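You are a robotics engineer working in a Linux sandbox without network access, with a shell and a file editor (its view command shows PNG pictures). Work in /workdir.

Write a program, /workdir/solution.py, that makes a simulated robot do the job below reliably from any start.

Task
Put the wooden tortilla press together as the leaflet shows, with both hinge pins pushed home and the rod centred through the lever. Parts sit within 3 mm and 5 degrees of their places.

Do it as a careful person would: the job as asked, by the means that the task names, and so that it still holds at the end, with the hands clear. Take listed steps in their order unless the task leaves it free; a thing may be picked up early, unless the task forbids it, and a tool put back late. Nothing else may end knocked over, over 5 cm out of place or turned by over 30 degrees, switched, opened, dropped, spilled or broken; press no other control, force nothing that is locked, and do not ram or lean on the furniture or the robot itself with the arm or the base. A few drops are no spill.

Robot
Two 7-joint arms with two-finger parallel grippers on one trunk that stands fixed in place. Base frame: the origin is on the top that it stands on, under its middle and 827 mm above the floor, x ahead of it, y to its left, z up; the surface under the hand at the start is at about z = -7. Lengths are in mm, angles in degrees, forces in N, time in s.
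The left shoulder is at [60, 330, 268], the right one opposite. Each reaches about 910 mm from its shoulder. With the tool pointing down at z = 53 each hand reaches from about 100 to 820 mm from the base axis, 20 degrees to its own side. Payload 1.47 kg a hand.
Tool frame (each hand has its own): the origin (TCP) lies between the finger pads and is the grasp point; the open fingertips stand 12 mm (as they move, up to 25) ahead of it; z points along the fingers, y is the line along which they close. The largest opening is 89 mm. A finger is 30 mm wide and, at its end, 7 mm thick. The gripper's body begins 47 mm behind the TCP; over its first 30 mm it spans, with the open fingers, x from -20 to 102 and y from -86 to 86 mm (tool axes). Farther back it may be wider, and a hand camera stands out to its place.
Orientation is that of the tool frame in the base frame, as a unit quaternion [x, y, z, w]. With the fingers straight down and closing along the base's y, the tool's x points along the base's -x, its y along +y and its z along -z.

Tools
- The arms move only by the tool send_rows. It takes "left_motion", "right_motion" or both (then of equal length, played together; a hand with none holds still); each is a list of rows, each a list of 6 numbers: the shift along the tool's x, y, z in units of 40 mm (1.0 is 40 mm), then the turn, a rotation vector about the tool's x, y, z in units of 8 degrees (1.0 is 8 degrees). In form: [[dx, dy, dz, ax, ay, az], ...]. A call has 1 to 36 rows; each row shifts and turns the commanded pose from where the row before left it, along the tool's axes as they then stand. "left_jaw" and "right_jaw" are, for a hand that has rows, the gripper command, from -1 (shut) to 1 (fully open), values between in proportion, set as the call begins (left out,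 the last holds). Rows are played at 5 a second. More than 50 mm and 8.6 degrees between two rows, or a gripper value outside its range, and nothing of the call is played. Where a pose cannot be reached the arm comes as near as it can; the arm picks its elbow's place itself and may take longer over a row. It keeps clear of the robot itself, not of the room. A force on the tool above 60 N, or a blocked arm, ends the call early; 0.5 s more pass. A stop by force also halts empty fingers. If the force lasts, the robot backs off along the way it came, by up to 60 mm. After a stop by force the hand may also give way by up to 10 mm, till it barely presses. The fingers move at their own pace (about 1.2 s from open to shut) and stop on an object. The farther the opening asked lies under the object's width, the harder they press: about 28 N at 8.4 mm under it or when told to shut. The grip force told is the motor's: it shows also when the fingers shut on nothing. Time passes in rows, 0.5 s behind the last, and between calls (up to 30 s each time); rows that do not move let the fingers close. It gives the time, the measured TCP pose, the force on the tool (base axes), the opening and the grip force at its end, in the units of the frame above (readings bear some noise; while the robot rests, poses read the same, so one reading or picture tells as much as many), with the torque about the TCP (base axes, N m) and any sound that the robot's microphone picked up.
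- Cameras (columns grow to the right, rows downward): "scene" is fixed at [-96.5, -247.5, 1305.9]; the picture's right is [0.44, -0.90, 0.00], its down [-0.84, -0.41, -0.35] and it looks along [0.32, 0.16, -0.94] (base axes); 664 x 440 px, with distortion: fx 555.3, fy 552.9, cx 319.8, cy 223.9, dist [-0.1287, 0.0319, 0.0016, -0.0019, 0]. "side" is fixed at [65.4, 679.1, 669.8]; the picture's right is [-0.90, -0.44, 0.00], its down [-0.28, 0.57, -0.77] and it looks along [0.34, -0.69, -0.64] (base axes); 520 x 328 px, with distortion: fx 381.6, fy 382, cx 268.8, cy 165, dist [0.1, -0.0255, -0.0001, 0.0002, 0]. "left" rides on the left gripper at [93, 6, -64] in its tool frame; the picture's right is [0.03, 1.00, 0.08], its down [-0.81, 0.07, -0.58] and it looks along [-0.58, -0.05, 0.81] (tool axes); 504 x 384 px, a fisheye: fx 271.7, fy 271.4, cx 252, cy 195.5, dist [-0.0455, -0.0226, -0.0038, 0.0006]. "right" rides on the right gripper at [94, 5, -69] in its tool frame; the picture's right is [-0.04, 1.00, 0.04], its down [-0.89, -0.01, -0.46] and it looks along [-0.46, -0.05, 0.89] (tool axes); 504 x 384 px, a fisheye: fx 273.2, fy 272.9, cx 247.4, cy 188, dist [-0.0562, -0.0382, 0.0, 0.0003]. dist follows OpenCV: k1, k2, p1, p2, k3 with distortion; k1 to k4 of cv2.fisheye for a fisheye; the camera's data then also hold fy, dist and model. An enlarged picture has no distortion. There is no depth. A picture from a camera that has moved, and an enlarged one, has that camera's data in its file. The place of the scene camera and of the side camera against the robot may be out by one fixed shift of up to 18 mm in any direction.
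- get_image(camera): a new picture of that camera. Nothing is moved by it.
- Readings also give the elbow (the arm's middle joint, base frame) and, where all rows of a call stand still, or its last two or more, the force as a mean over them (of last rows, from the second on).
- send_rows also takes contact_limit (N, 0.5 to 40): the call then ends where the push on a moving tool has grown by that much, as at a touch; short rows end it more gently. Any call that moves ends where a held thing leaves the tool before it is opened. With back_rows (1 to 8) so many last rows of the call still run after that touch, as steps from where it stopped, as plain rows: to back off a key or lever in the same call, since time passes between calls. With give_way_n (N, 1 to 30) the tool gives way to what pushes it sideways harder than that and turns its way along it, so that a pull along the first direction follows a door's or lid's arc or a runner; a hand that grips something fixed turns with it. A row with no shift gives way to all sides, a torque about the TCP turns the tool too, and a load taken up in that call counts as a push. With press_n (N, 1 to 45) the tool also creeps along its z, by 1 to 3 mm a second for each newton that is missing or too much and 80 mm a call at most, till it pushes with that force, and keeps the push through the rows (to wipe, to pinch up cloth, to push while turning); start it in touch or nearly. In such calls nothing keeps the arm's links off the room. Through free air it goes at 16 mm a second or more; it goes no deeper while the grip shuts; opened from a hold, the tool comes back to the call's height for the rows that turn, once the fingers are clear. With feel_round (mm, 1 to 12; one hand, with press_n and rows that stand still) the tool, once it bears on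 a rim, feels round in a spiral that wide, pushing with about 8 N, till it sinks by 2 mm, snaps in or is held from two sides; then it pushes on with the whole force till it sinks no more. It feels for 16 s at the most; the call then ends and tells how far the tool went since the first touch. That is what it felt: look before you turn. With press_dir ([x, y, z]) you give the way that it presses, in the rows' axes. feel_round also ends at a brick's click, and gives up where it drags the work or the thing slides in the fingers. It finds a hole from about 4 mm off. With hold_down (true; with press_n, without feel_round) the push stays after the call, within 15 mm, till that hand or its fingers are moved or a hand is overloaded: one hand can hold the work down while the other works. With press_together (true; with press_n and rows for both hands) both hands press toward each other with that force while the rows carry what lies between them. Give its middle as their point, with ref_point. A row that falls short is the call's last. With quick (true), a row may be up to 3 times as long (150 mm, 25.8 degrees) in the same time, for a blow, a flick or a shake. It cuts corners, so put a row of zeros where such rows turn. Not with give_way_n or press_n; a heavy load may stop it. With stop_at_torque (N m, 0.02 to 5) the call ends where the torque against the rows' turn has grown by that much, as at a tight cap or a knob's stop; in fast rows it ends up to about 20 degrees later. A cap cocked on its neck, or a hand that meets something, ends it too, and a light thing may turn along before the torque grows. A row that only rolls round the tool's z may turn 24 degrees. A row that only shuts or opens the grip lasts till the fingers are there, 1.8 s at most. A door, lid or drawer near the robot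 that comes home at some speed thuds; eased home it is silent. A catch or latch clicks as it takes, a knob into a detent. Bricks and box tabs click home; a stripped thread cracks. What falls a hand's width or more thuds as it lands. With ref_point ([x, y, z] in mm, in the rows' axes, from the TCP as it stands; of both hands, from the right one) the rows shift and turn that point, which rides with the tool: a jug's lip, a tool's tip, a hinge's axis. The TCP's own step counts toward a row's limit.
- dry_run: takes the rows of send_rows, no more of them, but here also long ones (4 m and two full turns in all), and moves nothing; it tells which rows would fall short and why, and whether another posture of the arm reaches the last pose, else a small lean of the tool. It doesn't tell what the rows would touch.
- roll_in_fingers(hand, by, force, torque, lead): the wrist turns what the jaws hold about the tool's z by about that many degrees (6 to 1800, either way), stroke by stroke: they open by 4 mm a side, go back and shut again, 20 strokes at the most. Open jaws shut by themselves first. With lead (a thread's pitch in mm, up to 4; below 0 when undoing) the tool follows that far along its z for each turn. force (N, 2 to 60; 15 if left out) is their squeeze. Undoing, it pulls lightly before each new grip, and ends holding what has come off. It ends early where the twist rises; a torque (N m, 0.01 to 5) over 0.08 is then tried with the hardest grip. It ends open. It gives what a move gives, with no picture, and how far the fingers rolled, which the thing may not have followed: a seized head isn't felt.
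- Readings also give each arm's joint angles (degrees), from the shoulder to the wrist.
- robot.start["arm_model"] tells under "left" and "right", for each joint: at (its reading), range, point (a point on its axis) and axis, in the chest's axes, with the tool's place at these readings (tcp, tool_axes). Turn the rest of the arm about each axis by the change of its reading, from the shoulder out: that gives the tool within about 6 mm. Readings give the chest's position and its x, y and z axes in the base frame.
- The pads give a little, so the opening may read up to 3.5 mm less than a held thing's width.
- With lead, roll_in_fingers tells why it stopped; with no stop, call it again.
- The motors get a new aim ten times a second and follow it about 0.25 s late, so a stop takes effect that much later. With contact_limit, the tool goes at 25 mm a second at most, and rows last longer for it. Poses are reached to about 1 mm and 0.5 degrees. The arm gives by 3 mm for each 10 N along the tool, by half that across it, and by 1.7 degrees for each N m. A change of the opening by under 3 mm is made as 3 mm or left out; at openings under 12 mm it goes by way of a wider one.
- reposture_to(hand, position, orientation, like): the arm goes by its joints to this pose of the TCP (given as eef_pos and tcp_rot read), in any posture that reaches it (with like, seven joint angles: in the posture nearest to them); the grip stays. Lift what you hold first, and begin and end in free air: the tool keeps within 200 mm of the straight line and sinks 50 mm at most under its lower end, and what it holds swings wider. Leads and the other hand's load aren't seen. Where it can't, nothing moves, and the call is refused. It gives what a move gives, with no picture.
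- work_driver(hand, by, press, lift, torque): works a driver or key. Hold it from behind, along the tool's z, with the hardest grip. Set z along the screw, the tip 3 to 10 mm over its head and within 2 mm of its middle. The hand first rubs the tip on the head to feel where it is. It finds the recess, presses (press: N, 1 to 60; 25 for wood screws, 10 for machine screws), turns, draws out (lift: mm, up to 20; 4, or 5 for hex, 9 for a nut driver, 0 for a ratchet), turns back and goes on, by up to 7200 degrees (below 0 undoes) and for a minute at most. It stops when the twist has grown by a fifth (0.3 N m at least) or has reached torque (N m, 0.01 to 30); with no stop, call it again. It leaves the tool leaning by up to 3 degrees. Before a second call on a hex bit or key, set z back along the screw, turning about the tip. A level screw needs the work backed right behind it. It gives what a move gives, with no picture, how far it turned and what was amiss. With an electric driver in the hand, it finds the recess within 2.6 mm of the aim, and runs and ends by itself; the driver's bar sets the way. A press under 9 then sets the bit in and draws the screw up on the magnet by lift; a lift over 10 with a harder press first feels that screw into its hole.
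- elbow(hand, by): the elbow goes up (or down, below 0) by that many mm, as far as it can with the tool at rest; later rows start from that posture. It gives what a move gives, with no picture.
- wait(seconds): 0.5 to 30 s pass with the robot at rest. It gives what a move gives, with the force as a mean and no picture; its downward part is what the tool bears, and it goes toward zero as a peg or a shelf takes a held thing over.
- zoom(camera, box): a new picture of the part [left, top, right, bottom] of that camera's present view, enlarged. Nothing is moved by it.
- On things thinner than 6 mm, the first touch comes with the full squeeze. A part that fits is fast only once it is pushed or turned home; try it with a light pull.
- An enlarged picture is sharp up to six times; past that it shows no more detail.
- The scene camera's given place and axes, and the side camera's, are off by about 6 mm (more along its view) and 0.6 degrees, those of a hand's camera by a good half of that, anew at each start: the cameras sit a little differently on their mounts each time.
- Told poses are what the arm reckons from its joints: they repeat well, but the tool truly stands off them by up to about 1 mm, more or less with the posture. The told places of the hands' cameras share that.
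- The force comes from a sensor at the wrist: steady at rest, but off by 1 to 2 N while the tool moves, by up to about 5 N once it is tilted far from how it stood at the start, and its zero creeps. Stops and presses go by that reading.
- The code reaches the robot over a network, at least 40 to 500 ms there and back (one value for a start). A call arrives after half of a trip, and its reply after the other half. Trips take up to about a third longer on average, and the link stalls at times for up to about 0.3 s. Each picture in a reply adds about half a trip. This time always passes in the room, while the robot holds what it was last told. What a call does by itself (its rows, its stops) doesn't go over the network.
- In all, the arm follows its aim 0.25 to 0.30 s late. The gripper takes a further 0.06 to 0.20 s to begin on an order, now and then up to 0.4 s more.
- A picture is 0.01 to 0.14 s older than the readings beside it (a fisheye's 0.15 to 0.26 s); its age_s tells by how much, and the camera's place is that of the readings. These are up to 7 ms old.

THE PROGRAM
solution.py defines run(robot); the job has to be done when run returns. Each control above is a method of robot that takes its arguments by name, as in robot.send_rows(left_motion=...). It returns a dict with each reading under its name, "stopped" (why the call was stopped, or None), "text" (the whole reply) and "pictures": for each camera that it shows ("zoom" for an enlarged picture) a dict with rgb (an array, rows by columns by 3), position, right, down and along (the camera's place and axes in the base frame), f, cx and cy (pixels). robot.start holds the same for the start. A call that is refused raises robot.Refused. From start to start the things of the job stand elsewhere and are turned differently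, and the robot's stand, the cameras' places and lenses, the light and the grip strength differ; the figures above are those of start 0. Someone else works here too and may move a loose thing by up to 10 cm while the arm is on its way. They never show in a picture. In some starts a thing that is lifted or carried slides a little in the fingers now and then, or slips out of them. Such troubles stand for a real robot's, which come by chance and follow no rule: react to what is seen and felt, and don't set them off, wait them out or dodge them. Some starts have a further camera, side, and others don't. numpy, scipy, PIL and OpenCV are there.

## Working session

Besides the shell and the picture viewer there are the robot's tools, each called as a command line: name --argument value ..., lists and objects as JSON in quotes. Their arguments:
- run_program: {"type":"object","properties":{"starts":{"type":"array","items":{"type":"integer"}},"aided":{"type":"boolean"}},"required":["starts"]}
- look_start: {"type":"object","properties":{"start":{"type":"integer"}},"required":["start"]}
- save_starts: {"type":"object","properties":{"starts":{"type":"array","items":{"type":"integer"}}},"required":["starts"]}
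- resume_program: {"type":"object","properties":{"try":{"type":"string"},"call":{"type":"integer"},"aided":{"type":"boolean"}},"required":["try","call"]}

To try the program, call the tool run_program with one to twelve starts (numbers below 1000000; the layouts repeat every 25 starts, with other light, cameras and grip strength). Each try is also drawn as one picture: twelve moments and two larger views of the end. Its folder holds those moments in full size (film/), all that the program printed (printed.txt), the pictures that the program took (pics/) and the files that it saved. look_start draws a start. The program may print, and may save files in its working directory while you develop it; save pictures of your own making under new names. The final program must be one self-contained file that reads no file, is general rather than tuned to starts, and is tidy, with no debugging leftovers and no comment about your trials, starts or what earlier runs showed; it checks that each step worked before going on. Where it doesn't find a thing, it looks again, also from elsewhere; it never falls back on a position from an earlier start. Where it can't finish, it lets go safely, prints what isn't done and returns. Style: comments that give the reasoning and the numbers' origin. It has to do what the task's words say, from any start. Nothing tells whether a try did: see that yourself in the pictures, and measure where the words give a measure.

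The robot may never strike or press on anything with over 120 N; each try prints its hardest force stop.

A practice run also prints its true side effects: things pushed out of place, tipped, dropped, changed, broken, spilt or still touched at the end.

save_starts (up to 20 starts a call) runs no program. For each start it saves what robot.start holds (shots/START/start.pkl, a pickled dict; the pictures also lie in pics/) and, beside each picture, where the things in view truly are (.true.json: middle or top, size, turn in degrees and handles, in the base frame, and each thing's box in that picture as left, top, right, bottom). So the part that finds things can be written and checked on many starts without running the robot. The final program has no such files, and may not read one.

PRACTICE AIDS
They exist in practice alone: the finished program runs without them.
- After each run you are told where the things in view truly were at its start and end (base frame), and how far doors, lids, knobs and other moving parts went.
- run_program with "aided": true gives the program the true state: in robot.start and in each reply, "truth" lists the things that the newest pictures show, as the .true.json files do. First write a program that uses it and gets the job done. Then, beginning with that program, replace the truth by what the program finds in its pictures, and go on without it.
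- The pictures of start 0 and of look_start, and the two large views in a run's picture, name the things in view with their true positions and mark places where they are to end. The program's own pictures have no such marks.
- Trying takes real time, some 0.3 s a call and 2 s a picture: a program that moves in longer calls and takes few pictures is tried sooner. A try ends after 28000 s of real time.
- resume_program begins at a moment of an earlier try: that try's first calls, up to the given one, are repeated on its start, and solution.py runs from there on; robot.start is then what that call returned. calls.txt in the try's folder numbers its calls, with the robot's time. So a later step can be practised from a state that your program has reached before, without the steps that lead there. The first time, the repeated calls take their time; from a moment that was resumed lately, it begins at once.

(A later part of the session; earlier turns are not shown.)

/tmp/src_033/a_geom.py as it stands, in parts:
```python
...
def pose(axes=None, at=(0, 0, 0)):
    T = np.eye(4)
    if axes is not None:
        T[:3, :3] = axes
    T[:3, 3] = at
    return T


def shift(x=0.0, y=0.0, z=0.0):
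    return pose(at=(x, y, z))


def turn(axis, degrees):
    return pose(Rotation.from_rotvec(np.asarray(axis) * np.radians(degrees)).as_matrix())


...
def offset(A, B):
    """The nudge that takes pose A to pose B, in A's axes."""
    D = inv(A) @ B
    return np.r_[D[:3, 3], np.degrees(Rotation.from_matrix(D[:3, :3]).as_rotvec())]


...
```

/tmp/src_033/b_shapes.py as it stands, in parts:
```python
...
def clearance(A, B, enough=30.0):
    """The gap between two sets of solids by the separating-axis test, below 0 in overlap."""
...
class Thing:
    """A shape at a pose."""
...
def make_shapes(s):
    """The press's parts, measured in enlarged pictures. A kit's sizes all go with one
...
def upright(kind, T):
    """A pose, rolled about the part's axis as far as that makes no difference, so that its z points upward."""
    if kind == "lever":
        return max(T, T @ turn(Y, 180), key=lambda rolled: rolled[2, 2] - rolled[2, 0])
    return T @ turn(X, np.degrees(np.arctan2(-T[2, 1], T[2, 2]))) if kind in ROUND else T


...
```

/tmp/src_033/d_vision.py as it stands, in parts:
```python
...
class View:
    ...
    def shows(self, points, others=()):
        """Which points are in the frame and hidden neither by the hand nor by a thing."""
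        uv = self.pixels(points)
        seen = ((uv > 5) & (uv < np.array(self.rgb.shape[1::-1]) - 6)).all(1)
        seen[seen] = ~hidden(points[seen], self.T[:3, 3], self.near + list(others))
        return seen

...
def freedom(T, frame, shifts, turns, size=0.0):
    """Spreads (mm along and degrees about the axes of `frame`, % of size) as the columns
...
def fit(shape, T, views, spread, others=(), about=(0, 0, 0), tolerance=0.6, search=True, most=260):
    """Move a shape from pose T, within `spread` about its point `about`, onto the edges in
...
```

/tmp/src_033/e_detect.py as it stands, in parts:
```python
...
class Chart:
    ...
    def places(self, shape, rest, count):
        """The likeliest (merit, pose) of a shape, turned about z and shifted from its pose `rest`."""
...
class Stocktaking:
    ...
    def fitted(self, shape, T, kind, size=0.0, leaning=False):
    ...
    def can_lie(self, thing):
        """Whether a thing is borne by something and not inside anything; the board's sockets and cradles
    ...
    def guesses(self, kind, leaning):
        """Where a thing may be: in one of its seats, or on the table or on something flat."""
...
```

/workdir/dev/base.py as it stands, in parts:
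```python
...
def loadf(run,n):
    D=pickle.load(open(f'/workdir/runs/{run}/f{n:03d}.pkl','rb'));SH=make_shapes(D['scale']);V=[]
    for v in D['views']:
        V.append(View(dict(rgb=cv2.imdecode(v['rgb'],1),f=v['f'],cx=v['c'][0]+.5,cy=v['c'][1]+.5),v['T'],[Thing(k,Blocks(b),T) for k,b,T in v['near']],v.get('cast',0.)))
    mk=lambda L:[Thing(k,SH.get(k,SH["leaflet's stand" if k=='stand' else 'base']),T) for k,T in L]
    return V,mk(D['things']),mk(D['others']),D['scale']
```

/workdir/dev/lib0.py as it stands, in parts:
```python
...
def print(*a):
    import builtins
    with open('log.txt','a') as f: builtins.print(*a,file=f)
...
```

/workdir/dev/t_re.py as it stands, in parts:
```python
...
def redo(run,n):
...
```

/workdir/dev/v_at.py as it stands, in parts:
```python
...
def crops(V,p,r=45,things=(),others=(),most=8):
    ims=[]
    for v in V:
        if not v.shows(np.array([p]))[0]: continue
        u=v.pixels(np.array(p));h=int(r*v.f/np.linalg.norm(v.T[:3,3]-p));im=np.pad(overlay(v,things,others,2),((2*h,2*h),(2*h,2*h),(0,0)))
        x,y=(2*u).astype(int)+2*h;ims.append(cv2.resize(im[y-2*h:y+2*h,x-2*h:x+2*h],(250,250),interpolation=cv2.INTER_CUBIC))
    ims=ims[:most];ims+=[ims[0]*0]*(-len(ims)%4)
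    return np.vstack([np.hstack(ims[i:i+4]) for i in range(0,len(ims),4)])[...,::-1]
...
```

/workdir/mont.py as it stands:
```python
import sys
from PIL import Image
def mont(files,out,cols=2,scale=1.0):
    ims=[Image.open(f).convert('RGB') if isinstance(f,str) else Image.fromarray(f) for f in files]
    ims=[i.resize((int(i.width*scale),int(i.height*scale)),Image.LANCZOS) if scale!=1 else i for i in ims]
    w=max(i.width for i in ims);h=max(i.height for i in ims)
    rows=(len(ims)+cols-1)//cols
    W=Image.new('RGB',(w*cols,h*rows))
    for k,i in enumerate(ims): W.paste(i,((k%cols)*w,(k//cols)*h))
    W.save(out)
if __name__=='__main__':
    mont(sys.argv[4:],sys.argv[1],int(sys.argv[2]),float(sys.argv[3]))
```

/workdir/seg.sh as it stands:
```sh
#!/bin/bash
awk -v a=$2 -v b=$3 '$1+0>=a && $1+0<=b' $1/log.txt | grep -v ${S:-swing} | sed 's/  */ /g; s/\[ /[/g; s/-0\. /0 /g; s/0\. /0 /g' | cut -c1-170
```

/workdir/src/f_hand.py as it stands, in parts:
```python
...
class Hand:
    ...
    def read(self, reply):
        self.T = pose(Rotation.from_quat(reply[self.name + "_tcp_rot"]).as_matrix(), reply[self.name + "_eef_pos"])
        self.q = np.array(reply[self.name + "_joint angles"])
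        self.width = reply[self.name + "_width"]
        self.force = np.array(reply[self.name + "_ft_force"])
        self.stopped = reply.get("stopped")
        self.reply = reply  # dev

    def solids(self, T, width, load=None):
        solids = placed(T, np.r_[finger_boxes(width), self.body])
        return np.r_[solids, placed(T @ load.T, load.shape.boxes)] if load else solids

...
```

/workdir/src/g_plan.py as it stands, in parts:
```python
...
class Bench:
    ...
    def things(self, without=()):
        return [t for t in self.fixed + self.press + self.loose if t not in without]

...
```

```bash
cd /workdir && sed -n 140,340p src/b_shapes.py
```

```text
            phi = bearing + side * limb[i]
            if abs(facing[i]) < 1:
                found.append(dots(*[(a, r * np.cos(phi), r * np.sin(phi))
                                    for a, r in self.profile[i:i + 2]], 0.7))
            if i:
                count = int(abs(limb[i] - limb[i - 1]) * radius[i] / 0.5)
                arc = bearing + side * np.linspace(limb[i - 1], limb[i], count + 2)[1:-1]
                found.append(np.c_[0 * arc + x[i], radius[i] * np.cos(arc), radius[i] * np.sin(arc),
                                   0 * arc, -np.sin(arc), np.cos(arc)])
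        lines = np.vstack(found)
        ray = lines[:, None, :3] + unit(eye - lines[:, :3])[:, None] * np.arange(1, 60, 2.0)[:, None]
        skin = np.interp(ray[..., 0], *self.profile.T, left=0, right=0)
        return lines[(np.hypot(ray[..., 1], ray[..., 2]) > skin - 0.2).all(1)]


class ByItsEnds:
    """A turned shape whose ends count threefold: where distance has to be told from one view, its
    shiny sides mislead."""

    def __init__(self, shape):
        self.shape, self.paint = shape, shape.paint

    def outline(self, eye):
        lines = self.shape.outline(eye)
        return np.repeat(lines, np.where(np.abs(lines[:, 3]) > 0.99, 1, 3), 0)


class Blocks:
    """A shape that is only ever in the way."""

    def __init__(self, boxes):
        self.boxes = np.array(boxes)


class Lines:
    """Edges that are always in sight."""

    paint = dabs(1, ())

    def __init__(self, segments):
        self.lines = np.vstack([dots(a, b, 0.5) for a, b in segments])

    def outline(self, eye):
        return self.lines


class Thing:
    """A shape at a pose."""

    def __init__(self, kind, shape, T):
        self.kind, self.shape, self.T = kind, shape, T

    def at(self, T):
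        return Thing(self.kind, self.shape, T)

    def solids(self):
        return placed(self.T, self.shape.boxes)

    def hides(self, points, eye):
        back = inv(self.T)
        return behind(carry(back, points), carry(back, eye), self.shape.boxes + [[0.3], [-0.3]])


class Group:
    """Several things as one shape, in the frame of the first."""

    paint = dabs(1, ())

    def __init__(self, things):
        self.things = [t.at(inv(things[0].T) @ t.T) for t in things]

    def outline(self, eye):
        found = []
        for thing in self.things:
            lines = thing.shape.outline(carry(inv(thing.T), eye))
            lines = np.c_[carry(thing.T, lines[:, :3]), lines[:, 3:] @ thing.T[:3, :3].T]
            found.append(lines[~hidden(lines[:, :3], eye, [t for t in self.things if t is not thing])])
        return np.vstack(found)


def hidden(points, eye, things):
    """Which points some things hide. The sight lines begin 2 mm toward the eye, or a
    thing's own support would hide its foot."""
    lifted = points + 2 * unit(eye - points)
    found = np.zeros(len(points), bool)
    for thing in things:
        found |= thing.hides(lifted, eye)
    return found


RED, GREY = 0, 1
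ROUND, FLAT = ("pin", "rod"), ("plate", "lever")
CRADLES = np.array([280, -130, 14])  # the middle of the rod in its cradles, on the board


@functools.cache
def make_shapes(s):
    """The press's parts, measured in enlarged pictures. A kit's sizes all go with one
    factor s (1 for a 270 mm base). In the finished press all parts have the base's axes:
    x across, y toward the hinge, z up. Each origin is the middle of the part's extent."""
    return {
        "base": Joinery(s, [box(90, 135, 15)], mortises=[
            box((side * a, side * b), y, (15, 15)) for side in (-1, 1)
            for a, b, y in ((59.6, 76.4, (100.1, 120.9)), (16.3, 29.2, (-124.5, -99.4)))]),
        "short post": Joinery(s, [box(12, 17, (-6, 24)), box(8, 10, (-22, -6)), box(6, 8, (-24, -22))],
                              [(12, 0, 7.3, 4.6)]),
        "tall post": Joinery(s, [box(10, 17, (-28, 46)), box(6, 12, (-44, -28)), box(4, 10, (-46, -44))],
                             [(10, 0, 29.4, 4.6)]),
        "plate": Joinery(s, [box(80, (-104.5, 65), (-23, 1)), box(55, (65, 104.5), (-23, 1)),
                             box(60, (-34.5, -6.5), (1, 23))], [(55, 89.6, -9.7, 4.6)]),
        # The lever's bore counts fourfold, since it alone tells on which side the lever lies.
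        "lever": Joinery(s, [box(11.5, (-123.5, 49), 11), box(10.7, (49, 122.7), 10.2)],
                         4 * [(11.5, -110, 0, 4.5)], stripes=[(RED, (0, 53, 10), (0, 119, 10))]),
        "pin": Turned(s, [(-32.8, 0), (-32.8, 5.9), (-31.9, 8), (-29.8, 8.85), (-15.6, 8.85), (-15.6, 3.92),
                          (29.8, 3.92), (32.8, 1.8), (32.8, 0)],
                      [box((-32.8, -15.6), 9, 9), box((-15.6, 32.8), 4, 4)],
                      [(RED, (-31.8, 0, 0), (-16.6, 0, 0)), (GREY, (-10, 0, 0), (29, 0, 0))]),
        "rod": Turned(s, [(-47, 0), (-47, 1.8), (-44, 3.92), (44, 3.92), (47, 1.8), (47, 0)],
                      [box(47, 4, 4)], [(GREY, (-44, 0, 0), (44, 0, 0))]),
        # The board's top is its z = 0; on it are fixed four sockets and four cradles.
        "board": Joinery(s, [box(390, 165, (-10, 0))] + [
            box(wide, deep, (0, high)) + (x, y, 0) for xs, y, wide, deep, high in (
                ((240, 325), 115, 15.5, 17.5, 15), ((240, 325), 25, 13.5, 19.5, 15),
                ((250, 310), -130, 4, 11, 15), ((270,), -60, 4, 11, 10), ((-240,), 135, 4, 11, 10))
            for x in xs]),
        # An A3 sheet: x along its foot, y up its face.
        "leaflet": Joinery(1, [box(210, (0, 297), (-2, 0))], stripes=[
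            (GREY, (side * 205, 5, 0), end) for side in (-1, 1) for end in ((0, 5, 0), (side * 205, 80, 0))]),
        "leaflet's stand": Blocks([box(210, (0, 297), (-130, 0))]),
    }


def upright(kind, T):
    """A pose, rolled about the part's axis as far as that makes no difference, so that its z points upward."""
    if kind == "lever":
        return max(T, T @ turn(Y, 180), key=lambda rolled: rolled[2, 2] - rolled[2, 0])
    return T @ turn(X, np.degrees(np.arctan2(-T[2, 1], T[2, 2]))) if kind in ROUND else T


def resting_poses(kind, shape, every=False):
    """How a part can lie on the plane z = 0, up to a turn about z. Poses that only differ
    by the part's symmetry are left out unless `every` is set."""
    if kind == "pin":  # on its head's rim and its tip
        return [shift(z=0.8 * shape.profile[:, 1].max()) @ turn(Y, 6.2)]
    turns = [pose()] + [turn(Y, 90)] * (kind == "lever")
    if "post" in kind:
        turns += [turn(X, 180)] + [turn(axis, by) for axis in (X, Y) for by in (90, -90)[:1 + every]]
    return [raised(T, -extent(placed(T, shape.boxes))[0]) for T in turns]


def leaning_poses(kind, shape):
    """How a part that has fallen against something can stand on the plane z = 0: tilted from
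    its resting poses, in steps that lift one end by 20 mm."""
    for rest in resting_poses(kind, shape):
        tilts = []
        for axis, way in ((X, Y), (Y, X)):
            step = min(25, np.degrees(20 / np.ptp(extent(placed(rest, shape.boxes), way))))
            most = 5 * (way is X) if kind in ROUND else min(3, int(45 / step))
            tilts.append([turn(axis, k * step) for k in range(-most, most + 1)])
        for roll, pitch in itertools.product(*tilts):
            yield raised(pitch @ roll @ rest, -extent(placed(pitch @ roll @ rest, shape.boxes))[0])


def fingertip(width):
    """How far the fingertips stand ahead of the TCP: they swing on 52 mm links that are
    upright at an opening of 20 mm."""
    return 25.3 - 52 + np.sqrt(52 ** 2 - (width / 2 - 10) ** 2)


def finger_boxes(width):
    """Pads, their backing, and the links up to the gripper's body, in the tool frame."""
    w, tip = width / 2, fingertip(width)
    return np.array([b for side in (-1, 1) for b in (
        box(15.3, (side * w, side * (w + 7.5)), (tip - 39, tip)),
        box(8, (side * w, side * (w + 15)), (tip - 45, tip - 9)),
        box(14, (side * w, side * (w + 17)), (tip - 75, tip - 39)),
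        box(8, (side * w, side * (w + 28)), (tip - 80, tip - 46)),
        box(8, (side * w, side * min(w + 51, 87)), (tip - 90, tip - 56)))])


def gripper_in_sight(T, width):
    """What a hand's camera can see of its own gripper."""
    return Thing("gripper", Blocks([*(finger_boxes(width) + [[-0.7], [0.7]]), box((-20, 32), 51, (-90, -46))]), T)


def open_finger_outline(width):
    """The open fingers' silhouette as a hand camera sees it (tool frame), fitted once
    together with views of the base from many sides."""
    def at(x, y, z, side):
        return x, side * (width / 2 + y), z
    return Lines([(at(*a, side), at(*b, side)) for side in (-1, 1) for a, b in (
        ((15, 7.77, 8.5), (15, 7.77, 1.5)), ((6.88, 14.82, -1.5), (6.88, 14.82, -17.5)),
        ((10, 0.86, 12.18), (-10, 0.86, 12.18)), ((-16.36, 0.86, 7.5), (-16.36, 0.86, -12.5)),
        ((14.18, 2.4, 11.66), (14.18, 7.2, 11.66)))])
```

```bash
cd /workdir && grep -E "rod|SURVEY|TROUBLE|survey pic" runs/033_start51/log.txt | sed 's/  */ /g; s/\[ /[/g' | cut -c1-150 | head -70
```

```text
 69 survey pic 1
 278 cand rod 1 1.88 0.63 0.25 1.0 False [230.7 -250.59 17.59] [0. 0. 1.]
 278 cand rod 0 0.58 0.62 -0.03 1.0 False [136.43 -310.92 1.2 ] [-0. -0. 1.]
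 296 SURVEY 2 missing []
 438 TROUBLE Lost('a part slipped out of the fingers')
 496 survey pic 14
 639 cand rod 1 1.95 0.63 0.32 1.0 False [230.88 -252.07 17.28] [0. 0. 1.]
 639 cand rod 0 -0.09 0.57 -0.09 1.0 False [94.66 -268.16 -2.82] [0. 0. 1.]
 662 SURVEY 2 missing []
 684 MOVE rod left 4.19 [230.8 -247.07 39.31] -> [440. 0. 7.65] False lean 0 0 [-5. 0. 22.03] [1. -0. -0.] 23.8248
 722 refit rod 2 0.88 1.0 [-1.61 0.39 -0.28 0. 0. 1.58]
 730 refit rod 3 0.9 1.0 [-0.16 0.13 0.36 0. 0.06 -0.28]
 740 in hand rod 0.91 1.001 [-0.02 0.14 -0.01 -0. 0. 0.03]
 760 refit rod 2 0.65 0.98 [-0.34 0.28 -0.45 0. 0.01 -0.78]
 760 SEEN rod None
 840 TROUBLE NoWay('out of reach')
1656 TROUBLE Lost('a part slipped out of the fingers')
1702 survey pic 86
1816 cand rod 1 0.77 0.68 0.37 0.85 True [438.3 0.81 18.31] [0.19 -0. 0.98]
1816 cand rod 0 0.77 0.57 0.43 1.0 True [243.39 -52.56 96.02] [-0.89 0. 0.46]
1816 SURVEY ERR rod [438.3 0.81 18.31] 10.5 [[440.0, 0.0, 8.0]]
1816 SURVEY 2 missing []
1924 MOVE rod left 3.56 [447.74 10.19 33.97] -> [321.19 149.27 89.61] True lean 11 15 [-10. 0. 17.94] [1. -0. -0.] 23.8248
1941 refit rod 2 0.56 0.72 [-4.23 1.87 -6.93 -0. 1.26 -0.13]
1942 TROUBLE Trouble('the rod lies otherwise than thought')
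1959 MOVE rod left 4.01 [436.81 -3.28 30.09] -> [242.43 143.77 89. ] True lean 10 30 [10. -0. 17.94] [1. -0. -0.] 23.8248
1978 refit rod 2 0.81 0.96 [1.03 -0.06 -3.19 -0.01 4.06 -0.54]
1978 TROUBLE Trouble('the rod lies otherwise than thought')
2005 MOVE rod left 5.36 [424.77 -14.82 27.91] -> [252.98 144.09 89.12] True lean 2 31 [23.82 -0. 17.82] [0.99 -0. -0.13] 23.8248
2024 refit rod 2 0.77 0.93 [0.43 0.02 -4.87 0. 1.85 0.26]
2024 TROUBLE Trouble('the rod lies otherwise than thought')
2079 TROUBLE Lost('no hand can bring a rod to its place')
2137 survey pic 111
2202 cand rod 1 0.79 0.64 0.38 1.0 True [346.74 -40.19 95.53] [-0.8 0. 0.6]
2202 cand rod 0 0.6 0.55 0.39 1.0 True [356.42 -42.89 73.58] [0.79 0. 0.61]
2202 SURVEY ERR rod [346.74 -40.19 95.53] 134.1 [[440.0, 0.0, 8.0]]
2202 SURVEY 2 missing []
2208 MOVE rod right 4.69 [363.23 -46.93 100.4 ] -> [238.77 142.78 89.38] True lean 40 15 [6.39 -4.49 16.74] [0.97 -0.07 0.25] 23.8248
2236 refit rod 2 0.13 1.0 [50.93 0.95 0.01 0.07 -2. -6.95]
2236 TROUBLE Lost('the rod is not where it was')
2282 survey pic 114
2364 cand rod 1 0.38 0.37 0.21 1.0 True [430.27 -9.99 37.55] [0.72 -0. 0.69]
2364 cand rod 0 0.3 0.34 0.16 1.0 True [448.53 9.12 39.22] [0.72 -0. 0.7 ]
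2364 SURVEY ERR rod [430.27 -9.99 37.55] 32.7 [[440.0, 0.0, 8.0]]
2364 SURVEY 2 missing []
2385 MOVE rod left 5.39 [430.3 -9.96 60.92] -> [324.42 149.78 89.31] True lean 16 30 [16.97 -0. 16.07] [0.87 -0. -0.5 ] 23.8248
2416 refit rod 2 0.25 1.0 [-46.19 2.22 -4.31 0.1 -0. 0.12]
2416 TROUBLE Lost('the rod is not where it was')
2462 survey pic 117
2503 cand rod 1 0.73 0.67 0.32 0.87 True [438.34 1.04 18.83] [-0.2 -0. 0.98]
2503 cand rod 0 0.71 0.54 0.42 1.0 True [243.45 -52.61 96.09] [0.89 0. 0.46]
2503 SURVEY ERR rod [438.34 1.04 18.83] 11.0 [[440.0, 0.0, 8.0]]
2503 SURVEY 2 missing []
2534 MOVE rod right 3.7 [433.99 -3.29 38.43] -> [320.87 150.44 89.31] True lean 12 0 [-10. 0. 17.94] [1. -0. -0.] 23.8248
2551 refit rod 2 0.47 0.39 [10.45 0.51 -5.77 0.01 -4.66 -4.21]
2551 TROUBLE Trouble('the rod lies otherwise than thought')
2555 MOVE rod right 3.9 [435.79 0.39 30.05] -> [239.86 142.77 88.77] True lean 8 15 [-13.61 0. 17.47] [0.97 -0. 0.26] 23.8248
2567 refit rod 2 0.64 0.97 [-6.19 -2.01 -5.14 0.01 -3.75 5.39]
2567 TROUBLE Trouble('the rod lies otherwise than thought')
2601 TROUBLE Lost('no hand can bring a rod to its place')
2660 survey pic 131
2690 cand rod 1 0.55 0.52 0.36 1.0 True [355.54 -42.81 73.01] [0.77 -0. 0.64]
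2690 cand rod 0 0.51 0.52 0.33 1.0 True [376.27 1.08 98.49] [0.87 0. 0.49]
2690 SURVEY ERR rod [355.54 -42.81 73.01] 114.9 [[440.0, 0.0, 8.0]]
2690 SURVEY 2 missing []
2722 MOVE rod left 5.83 [358.04 -47.22 93.59] -> [327.69 150.64 88.78] True lean 23 33 [13.97 4.13 15.4 ] [0.87 -0.13 -0.48] 23.8248
2739 refit rod 2 0.08 1.0 [-48.69 4.51 0.78 -0.13 1.04 -6.4 ]
2739 TROUBLE Lost('the rod is not where it was')
2782 survey pic 143
2828 cand rod 1 0.36 0.38 0.19 1.0 True [448.45 8.93 38.57] [-0.72 0. 0.7 ]
```

```bash
cd /workdir && cat dev/v_at.py dev/t_re.py dev/base.py; python dev/v_at.py 033_start51 86 440 0 8 70
```

```text
exec(open('/workdir/dev/base.py').read())
def crops(V,p,r=45,things=(),others=(),most=8):
    ims=[]
    for v in V:
        if not v.shows(np.array([p]))[0]: continue
        u=v.pixels(np.array(p));h=int(r*v.f/np.linalg.norm(v.T[:3,3]-p));im=np.pad(overlay(v,things,others,2),((2*h,2*h),(2*h,2*h),(0,0)))
        x,y=(2*u).astype(int)+2*h;ims.append(cv2.resize(im[y-2*h:y+2*h,x-2*h:x+2*h],(250,250),interpolation=cv2.INTER_CUBIC))
    ims=ims[:most];ims+=[ims[0]*0]*(-len(ims)%4)
    return np.vstack([np.hstack(ims[i:i+4]) for i in range(0,len(ims),4)])[...,::-1]
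if __name__=='__main__':
    V,Th,O,s=loadf(sys.argv[1],int(sys.argv[2]));a=list(map(float,sys.argv[3:]))
    cv2.imwrite('v/a.jpg',crops(V,a[:3],*a[3:]))
exec(open('/workdir/dev/base.py').read())
L=[];note=lambda *a:L.append(a)
class R: pass
def redo(run,n):
    D=pickle.load(open(f'/workdir/runs/{run}/f{n:03d}.pkl','rb'));V,Th,O,s=loadf(run,n)
    r=R();r.start=pickle.load(open(f'/workdir/runs/{run}/start.pkl','rb'));j=Job(r);b=j.bench
    b.scale,b.shapes,b.table,b.press=s,make_shapes(s),D['table'],Th
    if n>1 and os.environ.get('FIRST'):
        j1,S1,_,_=redo(run,1);b.at_first=j1.bench.at_first
    ov=[];i=0
    for k in D['sizes']: ov.append(V[i:i+k]);i+=k
    L.clear();S=Stocktaking(b,ov);miss=S.run()
    return j,S,miss,D.get('truth')
if __name__=='__main__':
  for a in sys.argv[1:]:
    run,n=a.split(':');t=time.time();j,S,miss,tr=redo(run,int(n));print(a,'missing',miss,round(time.time()-t),'s')
    for l in L:
        if 'cand' in l[0] and l[1] in KIT:
            e=min([np.linalg.norm(l[-2]-x['centre']) for x in tr or [] if KIND.get(x['name'])==l[1]],default=-1)
            if os.environ.get('ALL') or l[2]>0 and not 0<=e<4.5 or l[2]<=0 and 0<=e<4.5 or l[7] and l[2]>0: print(*l[1:],'err',round(e,1))
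    pickle.dump((j.bench.scale,j.bench.table,[(t.kind,t.T) for t in j.bench.things() if t.kind!='stand']),open(f'/workdir/v/stock_{run}_{n}.pkl','wb'))
import pickle,sys,json,glob,time,os
os.environ['OMP_NUM_THREADS']='1';os.environ['OPENBLAS_NUM_THREADS']='1'
sys.path.insert(0,'/workdir');from mont import mont
for f in sorted(glob.glob('/workdir/src/[a-y]_*.py')): exec(compile(open(f).read(),f,'exec'))
np.set_printoptions(suppress=True,linewidth=170,precision=2)
I4=np.eye(4)
def readT(r,h): return pose(Rotation.from_quat(r[h+'_tcp_rot']).as_matrix(),r[h+'_eef_pos'])
KIND={'press base':'base','short hinge post':'short post','tall lever post':'tall post','hinge pin':'pin','pressing plate':'plate','press lever':'lever','lever rod':'rod','tortilla press board':'board','tortilla press leaflet':'leaflet'}
def load(st,verbose=False):
    D=pickle.load(open(f'/workdir/runs/010_start{st}/data.pkl','rb'));d=D['data'];out=[]
    for h in HANDS:
        E=[e for e in d if e['h']==h]
        Ms=[inv(readT(e['read'],h))@camera_pose(e['pic']) for e in E]
        M0=Ms[0]@nudge(np.mean([offset(Ms[0],M) for M in Ms],0))
        F=[View(e['pic'],M0) for e in E if e['tag']=='finger']
        T,sc,*_=fit(open_finger_outline(88.7),I4,F,freedom(I4,M0,[2.5,2.5,5],[.3,.3,.3]),tolerance=.25)
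        T,sc,*_=fit(open_finger_outline(88.7),T,F,freedom(I4,M0,[.5,.5,1],[1,1,1]),tolerance=.2,search=False)
        M=inv(T)@M0
        if verbose: print(st,h,offset(M0,M),round(sc,2))
        P=carry(T,list(itertools.product((-8,0,8),(-44.3,44.3),(-15,-5,5))));cast=np.median(np.vstack([v.sample(v.pixels(P))[v.shows(P)] for v in F]),0)*(0,1,1)
        for e in E:
            tool=camera_pose(e['pic'])@inv(M0);v=View(e['pic'],tool@M,[gripper_in_sight(tool,88.7)],cast);v.tag=e['tag'];v.h=h;out.append(v)
    truth=json.load(open(f'/workdir/shots/{st}/pics/000_scene.true.json'))['things']
    return out,truth
def overlay(v,things,others=(),k=1):
    im=cv2.resize((255*(v.rgb/255.)**0.75).astype('u1'),None,fx=k,fy=k,interpolation=cv2.INTER_CUBIC)
    for t in things:
        L=carry(t.T,t.shape.outline(carry(inv(t.T),v.T[:3,3]))[:,:3]);L=L[v.shows(L,[o for o in others if o is not t])]
        for u in np.round((v.pixels(L)+.5)*k-.5).astype(int): im[u[1],u[0]]=(0,255,0)
    return im
def loadf(run,n):
    D=pickle.load(open(f'/workdir/runs/{run}/f{n:03d}.pkl','rb'));SH=make_shapes(D['scale']);V=[]
    for v in D['views']:
        V.append(View(dict(rgb=cv2.imdecode(v['rgb'],1),f=v['f'],cx=v['c'][0]+.5,cy=v['c'][1]+.5),v['T'],[Thing(k,Blocks(b),T) for k,b,T in v['near']],v.get('cast',0.)))
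    mk=lambda L:[Thing(k,SH.get(k,SH["leaflet's stand" if k=='stand' else 'base']),T) for k,T in L]
    return V,mk(D['things']),mk(D['others']),D['scale']
```

View /workdir/v/a.jpg

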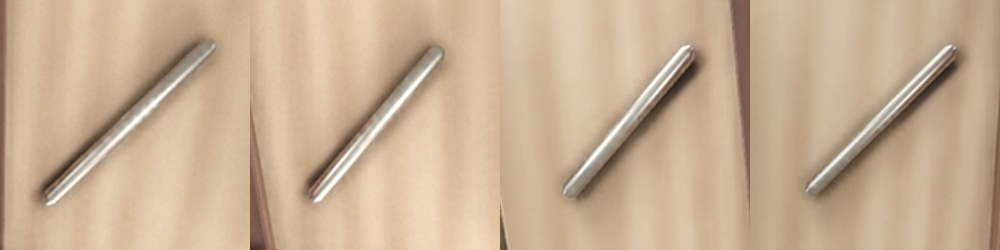

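```bash
cd /workdir && cat > dev/t_rod51.py <<'EOF'
exec(open('/workdir/dev/t_re.py').read().split("if __name__")[0])
j,S,miss,tr=redo('033_start51',86)
b=j.bench
for l in L:
    if 'cand' in l[0]: print(*l)
sh=b.shapes['rod']
b.loose=[t for t in b.loose if t.kind!='rod']
board=b.table+10*b.scale
print('board',board)
for m,T in S.chart.places(sh,shift(z=board+4*b.scale),12): print(round(m,1),T[:3,3],S.can_lie(Thing('rod',sh,T)))
print('guesses')
for T in S.guesses('rod',False):
    f=S.fitted(sh,T,'rod');print(T[:3,3],'->',f.T[:3,3],f.T[2,0].round(2),np.round(f[1:4],2),S.can_lie(Thing('rod',sh,upright('rod',f.T))))
T=shift(440,0,8)@turn(Z,45)
f=S.fitted(sh,T,'rod');print(T[:3,3],'->',f.T[:3,3],f.T[2,0].round(2),np.round(f[1:4],2),S.can_lie(Thing('rod',sh,upright('rod',f.T))))
for t in b.things(): print(t.kind,t.T[:3,3],clearance(t.solids(),Thing('rod',sh,T).solids()))
EOF
python dev/t_rod51.py
```

```text
  cand board 1 1.65 0.87 0.78 1.0 False [346.44  27.77   3.56] [0. 0. 1.]
  cand board 0 0.81 0.43 0.38 1.0 False [349.72 -54.88   3.86] [0. 0. 1.]
  cand leaflet 1 2.05 1.11 0.93 1.0 False [575.85 123.86  -2.13] [0.   0.87 0.49]
  cand leaflet 0 0.45 0.58 0.18 0.38 False [577.47 152.63  -4.95] [0.   0.89 0.45]
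  cand lever 1 1.44 0.83 0.61 1.0 False [ 354.56 -122.83   14.66] [0. 0. 1.]
  cand lever 0 0.76 0.57 0.38 0.63 False [ 339.02 -123.71   14.6 ] [0. 0. 1.]
  cand rod 1 0.8 0.57 0.43 1.0 True [243.39 -52.56  96.02] [-0.89  0.    0.46]
  cand rod 0 0.77 0.68 0.37 0.85 True [438.3    0.81  18.31] [ 0.19 -0.    0.98]
board 3.751218957852828
41.8 [440.     0.     7.66] True
34.2 [578.   286.     7.66] False
32.5 [576.   166.     7.66] False
31.6 [576.   150.     7.66] False
31.5 [576.   192.     7.66] False
30.5 [576.   216.     7.66] False
30.5 [578.   230.     7.66] False
29.6 [574.   104.     7.66] False
29.6 [574.    92.     7.66] False
26.3 [574.    -2.     7.66] False
25.9 [574.    16.     7.66] False
25.8 [612.    22.     7.66] False
guesses
[275.55 145.77  88.93] -> [275.22 143.3   88.91] 0.0 [ 0.08  0.02 -0.75] False
[275.3  145.75  88.93] -> [273.33 143.54  88.73] 0.0 [ 0.1   0.04 -0.6 ] False
[440.     0.     7.66] -> [437.06   1.52   7.62] 0.0 [ 0.48  0.29 -0.6 ] True
[214.   -22.    60.37] -> [213.29 -21.72  58.26] 0.07 [ 0.81  0.84 -0.43] True
[ 136.   -312.     -2.12] -> [ 135.44 -312.45   -1.1 ] 0.0 [ 0.62 -0.    1.  ] True
[ 148.   -242.     -2.12] -> [ 148.73 -243.65   -3.46] 0.0 [ 0.39  0.2  -0.88] True
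[262.   -52.    60.37] -> [260.78 -51.68  59.92] 0.0 [ 0.46  0.18 -0.52] True
[ 200.   -246.      7.66] -> [ 199.83 -246.7     3.61] 0.0 [0.51 0.01 0.38] False
[170.   298.    -2.12] -> [177.41 298.63  -2.18] 0.0 [1. 1. 0.] False
[136.   308.    -2.12] -> [137.18 309.75   2.18] -0.02 [0.62 0.02 1.  ] True
[322.   126.    60.37] -> [322.57 125.71  59.82] 0.0 [ 0.32  0.09 -0.69] True
[170.   286.    -2.12] -> [177.88 286.52  -2.19] 0.0 [1. 1. 0.] False
[  94.   -268.     -2.12] -> [  94.89 -268.03   -2.58] 0.0 [ 0.5  -0.07  1.  ] True
[212.    -2.    60.37] -> [211.73  -3.47  57.14] 0.04 [ 0.73  0.7  -0.54] True
[440.   0.   8.] -> [437.09   1.61   7.92] 0.0 [ 0.47  0.27 -0.61] True
board [346.44  27.77   3.56] 0.527796031133354
leaflet [575.85 123.86  -2.13] 30.0
stand [575.85 123.86  -2.13] 30.0
base [290.6   37.09  18.31] 20.171354836850853
short post [365.59 -64.84  38.85] 30.0
short post [233.33 -75.48  38.85] 30.0
plate [293.46  17.49  55.48] 28.90844124053561
pin [235.44 -75.95  45.99] 30.0
pin [362.55 -65.21  45.99] 25.272644773451535
tall post [304.24 147.87  60.37] 30.0
tall post [259.87 144.27  60.37] 30.0
lever [ 354.56 -122.83   14.66] 30.0
```

```bash
cd /workdir && cat > dev/t_rod51.py <<'EOF'
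exec(open('/workdir/dev/v_at.py').read().split("if __name__")[0])
rows=[]
for n in (86,111,114,117):
    V,Th,O,s=loadf('033_start51',n);sh=make_shapes(s)['rod']
    T=shift(440,0,7.7)@turn(Z,45)
    V=[v for v in V if v.shows(T[None,:3,3])[0]]
    for nm,sp,se in (('nosearch',freedom(T,pose(),(1,1,.7),(0,0,2)),False),('narrow',freedom(T,pose(),(.7,.7,.7),(0,0,2)),True),('flat',freedom(T,pose(),(2.5,2.5,.7),(0,0,2)),True)):
        f=fit(sh,T,V,sp,(),tolerance=.9,most=120,search=se);print(n,len(V),nm,offset(T,f.T),np.round(f[1:4],2))
    print([offset(T,fit(sh,T,[v],freedom(T,pose(),(2.5,2.5,.1),(0,0,2)),(),tolerance=.9,most=120).T)[[0,1,5]] for v in V])
    rows.append(crops(V,[440,0,8],40,[Thing('rod',sh,T)],most=4))
cv2.imwrite('v/a.jpg',np.vstack(rows[:2]))
EOF
python dev/t_rod51.py
```

```text
86 4 nosearch [-0.47  0.18 -0.01  0.    0.    0.02] [0.71 0.37 1.  ]
86 4 narrow [-0.26  0.16 -0.08  0.    0.    0.1 ] [0.67 0.31 1.  ]
86 4 flat [-1.09  3.16 -0.05  0.    0.   -0.03] [ 0.55  0.46 -0.45]
[array([0.25, 3.38, 0.35]), array([-0.69,  2.83, -0.6 ]), array([-1.03, -0.27, -0.5 ]), array([-0.73,  2.85,  0.67])]
111 4 nosearch [-0.41  0.52 -0.04  0.    0.    0.17] [0.52 0.07 1.  ]
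111 4 narrow [-0.28  0.47 -0.05  0.    0.    0.25] [0.51 0.07 1.  ]
111 4 flat [-0.52  3.34 -0.09  0.    0.   -0.23] [ 0.58  0.43 -0.34]
[array([-0.92,  3.37, -0.38]), array([-0.37,  3.16,  0.52]), array([-0.58,  3.35, -0.06]), array([-0.04,  3.17, -0.45])]
114 4 nosearch [-0.25  0.83 -0.1   0.    0.    0.46] [ 0.45 -0.23  0.99]
114 4 narrow [-0.17  0.8  -0.07  0.    0.    0.44] [ 0.44 -0.21  0.99]
114 4 flat [-0.36  3.47 -0.21  0.    0.    0.22] [ 0.7   0.65 -0.37]
[array([0.09, 3.63, 0.41]), array([ 0.19,  3.32, -0.45]), array([-0.72,  3.39,  0.18]), array([-0.39,  3.08,  0.08])]
117 4 nosearch [-0.62  0.26  0.05  0.    0.    0.11] [0.71 0.38 1.  ]
117 4 narrow [-0.26  0.23  0.02  0.    0.    0.1 ] [0.71 0.39 1.  ]
117 4 flat [-0.16  3.23  0.08  0.    0.   -0.01] [ 0.58  0.44 -0.39]
[array([-0.99, -0.25, -0.32]), array([-0.36,  2.88,  0.73]), array([0.05, 3.24, 0.32]), array([-0.04,  2.96, -0.64])]
```

View /workdir/v/a.jpg

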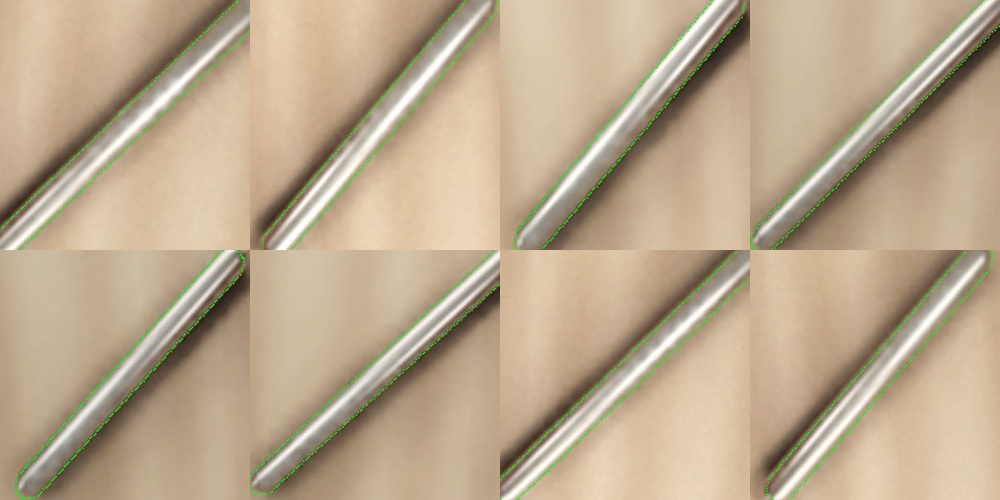

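```bash
cd /workdir && grep -E "cand short|cand leaf|MOVE|SURVEY|TROUBLE|survey pic|SLIP" runs/033_start55/log.txt | sed 's/  */ /g; s/\[ /[/g' | cut -c1-170 | head -34; S='-E pic' ./seg.sh runs/033_start55 300 315
```

```text
 64 survey pic 1
 137 cand leaflet 1 1.79 1.02 0.77 1.0 False [624.09 52.84 -1.16] [0. 0.87 0.49]
 179 cand short post 2 1.75 0.89 0.86 1.0 False [491.64 -346.25 29.17] [0. 0. 1.]
 179 cand short post 1 1.52 0.81 0.72 1.0 False [230.99 -156.98 29.5 ] [0. 0. 1.]
 179 cand short post 0 0.89 0.58 0.31 1.0 False [198.24 -1.53 19.69] [0. 0. 1.]
 179 SURVEY 2 missing []
 179 MOVE short post right 0.71 [491.64 -346.25 54.97] -> [479.77 97.59 41.18] True lean 0 0 [0. 0. 25.8] [0. 1. -0.] 39.5272
 268 MOVE short post left 1.78 [230.99 -156.98 55.3 ] -> [478.21 -36.78 42.53] True lean 0 0 [0. 0. 25.8] [0. 1. -0.] 39.5272
 314 SLIP at [478.1 -36.8 180.4]
 314 TROUBLE Lost('a part slipped out of the fingers')
 373 survey pic 14
 477 cand leaflet 1 1.6 0.95 0.67 0.95 False [623.66 52.94 -0.72] [-0. 0.88 0.48]
 535 cand short post 1 1.54 0.8 0.74 1.0 False [622.16 -45.05 12.88] [-0. 1. 0.]
 535 SURVEY 2 missing []
 538 TROUBLE Lost('no hand can bring a short post to its place')
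 608 survey pic 15
 657 cand leaflet 1 1.61 0.94 0.72 0.9 False [623.82 52.87 -0.68] [0. 0.88 0.48]
 726 cand short post 1 0.82 0.8 0.74 1.0 False [621.8 -44.96 12.58] [0. 1. 0.]
 726 cand short post 0 0.69 0.62 0.33 1.0 True [541.51 9.12 29.08] [0.27 0. 0.96]
 726 SURVEY 2 missing []
 727 TROUBLE Lost('no hand can bring a short post to its place')
 797 survey pic 16
 815 cand leaflet 1 1.66 0.96 0.74 0.91 False [623.62 52.91 -0.45] [0.01 0.87 0.49]
 876 cand short post 1 0.83 0.46 0.39 1.0 False [613.58 -37.45 19.58] [0. 0. 1.]
 876 cand short post 0 0.36 0.63 0.32 1.0 False [198.77 -25.45 19.56] [0. 0. 1.]
 876 SURVEY ERR short post [613.58 -37.45 19.58] 14.2 [[479.0, 97.0, 41.0], [622.0, -46.0, 12.0]]
 876 SURVEY 2 missing []
 908 MOVE short post right 1.85 [613.58 -37.45 45.38] -> [479.67 -35.86 40.94] True lean 0 0 [0. 0. 25.8] [0. 1. -0.] 31.5272
 923 TROUBLE Lost('the short post is not where it was')
 978 survey pic 21
 992 cand leaflet 1 1.55 0.93 0.64 0.95 False [624.01 53.11 -2.1 ] [-0. 0.89 0.46]
1051 cand short post 1 0.38 0.37 0.22 1.0 True [495.16 -291.58 31.86] [-0.05 0.62 0.79]
1051 cand short post 0 0.07 0.76 0.7 1.0 False [622.01 -45.16 13.01] [-0. 1. 0.]
1051 SURVEY ERR short post [495.16 -291.58 31.86] 277.1 [[479.0, 97.0, 41.0], [622.0, -46.0, 12.0]]
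 302 glide l [-0.2 -0.4 91.3 0 0 0 ] err [0.16 0.38 0.22 -0.23 0.07 -0.02] F [-0.3 0 0.3] w 40.0 None 187.8
 303 refit short post 3 0.92 1.0 [0.02 0 -0.28 0.21 -0.12 0.16]
 304 glide l [-0.1 -0.1 7.3 -0.1 0.2 -0.2] err [-0.32 0.85 0.05 -0.04 -0.05 0.14] F [-0.4 0.1 0.3] w 40.0 None 190.1
 306 glide l [-0.2 0 27.3 0 0 0 ] err [0.47 0.23 -0.17 -0.04 -0.05 0.14] F [-0.1 0 0.5] w 40.0 None 191.8
 308 jaws 0 23.5 27.3 [-0.2 0 0.3] 193.3
 311 glide l [0.8 0.7 -125.9 0 0 0 ] err [0 0.55 0.77 -0.18 -0.23 0.14] F [-0.1 -0.1 0 ] w 23.5 None 195.1
 311 swing left [479. -37. 180.] [41. 19. 0 101. 0 61. 41.] from [66. 11. 4. 111. 0 57. -10.] 195.1
 314 SLIP at [478.1 -36.8 180.4]
 314 TROUBLE Lost('a part slipped out of the fingers')
```

```bash
cd /workdir && python dev/v_at.py 033_start55 14 622 -46 12 90; ls runs/033_start55 | grep -v -E "^f[0-9]"; ls runs/033_start55/film; python mont.py v/b.jpg 1 1 v/a.jpg runs/033_start55/film/$(ls runs/033_start55/film | tail -1)
```

```text
calls.txt
film
film.png
log.txt
pics
printed.txt
solution.py
start.pkl
00_0s.png
01_45s.png
02_99s.png
03_163s.png
04_252s.png
05_355s.png
06_563s.png
07_713s.png
08_840s.png
09_1014s.png
10_1165s.png
11_1316s.png
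```

View /workdir/v/b.jpg

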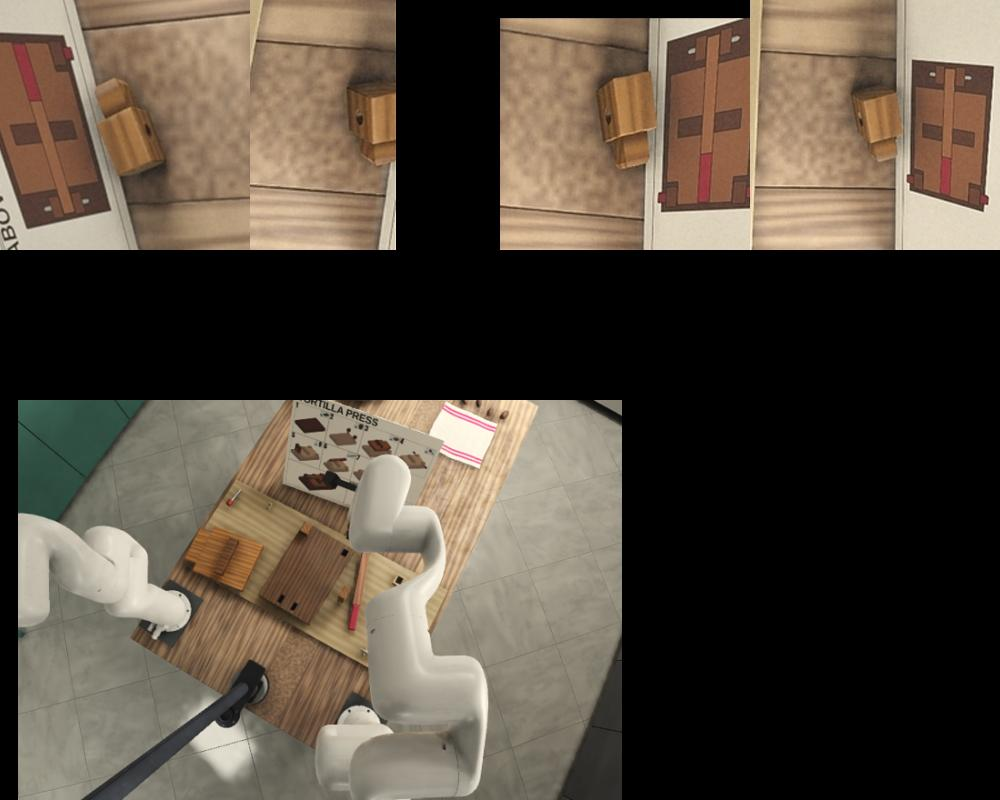

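```bash
cd /workdir && grep -E "SEEN.*(rod|lever|tall)|JUDGE|MOVE (rod|lever)" runs/033_start57/log.txt | sed 's/  */ /g; s/\[ /[/g' | cut -c1-130 | head -40; cat runs/033_start57/printed.txt | head -30; ls runs/033_start57/pics | grep scene | tail
```

```text
 872 SEEN tall post [0.38 0. 0.06]
 956 SEEN tall post [0.45 0. 0.03]
 957 MOVE lever left 2.0 [342.07 -182.53 32.51] -> [333.9 -33.21 89.78] True lean 0 0 [0. 0. 17.37] [0. 1. -0.] 38.816
1036 SEEN lever [2.63 0. 0.27]
1036 MOVE lever left 0.47 [331.39 -33.29 106.28] -> [333.7 -32.03 88.91] True lean 0 0 [0. 0. 17.37] [0. 1. -0.] 38.816
1078 SEEN lever [1.04 0. 0.39]
1088 MOVE rod left 5.27 [197.9 -294.41 33.82] -> [221.31 -65.7 89.48] True lean 15 15 [-7. 4.61 17.21] [1. -0. -0.] 23.936
1179 SEEN rod [47.68 1.4 3.86]
1179 MOVE rod left 0.8 [216.64 -131. 101.85] -> [225.07 -20.7 90.12] True lean 4 0 [-61.92 -0. 17.33] [-1. 0. -0.] 0
1222 SEEN rod [1.61 0.12 0.54]
1241 SEEN finally tall post [0.78 0. 0.31]
1241 SEEN finally tall post [0.31 0. 0.11]
1242 SEEN finally lever [2.99 0. 0.71]
1242 SEEN finally rod [1.81 0.11 0.59]
1242 MOVE lever left 0.98 [333.93 -28.91 107.23] -> [332.59 -31.59 89.86] True lean 0 0 [0. -0. 17.37] [-0. -1. -0.] 38.816
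1288 SEEN lever [0.97 0. 0.25]
1312 SEEN finally tall post [0.42 0. 0.12]
1312 SEEN finally tall post [0.49 0. 0.05]
1313 SEEN finally rod [1.26 0.11 0.82]
1313 SEEN finally lever [0.14 1.01 0.04]
1318 JUDGE DONE 9 short 1.3 tall 0.9 pin 1.1 short 1.3 tall 1.1 pin 1.8 plate 1.3 lever 2.2 rod 2.9
1381 SEEN lever [0.57 0. 0.12]
1381 MOVE lever left 0.84 [332.84 -31.68 107.15] -> [333.49 -31.93 89.78] True lean 0 0 [0. -0. 17.37] [-0. -1. -0.] 38.816
1416 SEEN lever [2.33 0. 0.35]
1424 MOVE rod left 5.35 [198.25 -295.8 36.16] -> [227.78 21.22 89.67] True lean 15 15 [-7. 4.61 17.21] [1. -0. -0.] 23.936
1491 SEEN rod [44.81 1.29 3.74]
1491 MOVE rod left 0.69 [237.95 84.49 100.81] -> [224.89 -22.51 89.42] True lean 15 15 [-61.92 4.49 16.74] [1. -0. -0.] 0
1532 SEEN rod [1.58 0.41 0.33]
1559 SEEN finally tall post [1.31 0. 0.26]
1560 SEEN finally tall post [1.38 0. 0.16]
1563 SEEN finally lever [1.39 0. 1.06]
1565 SEEN finally rod [1.16 0.38 0.17]
1568 JUDGE DONE 9 short 1.5 tall 0.8 pin 1.3 short 1.0 tall 1.1 pin 1.5 plate 1.3 lever 2.1 rod 2.1
1664 SEEN lever [2.48 0.12 1.33]
1665 MOVE lever left 0.94 [330.51 -30.31 105.53] -> [331.51 -31.38 88.04] True lean 0 0 [0. 0. 17.37] [-0. -1. -0.] 38.816
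1694 SEEN lever [0.57 0. 0.37]
1700 MOVE rod left 5.07 [198.95 -296.21 35.01] -> [227.8 21.17 89.74] True lean 15 15 [-7. 4.61 17.21] [1. -0. -0.] 23.936
1758 SEEN rod [45.26 0.89 3.43]
1758 MOVE rod left 0.7 [237.73 85.41 99.92] -> [224.81 -21.97 87.79] True lean 15 15 [-61.92 4.49 16.74] [1. -0. -0.] 0
1796 SEEN rod [1.7 0.04 0.64]
078_scene.json
078_scene.png
1040_scene.json
1040_scene.png
1042_scene.json
1042_scene.png
744_scene.json
744_scene.png
893_scene.json
893_scene.png
```

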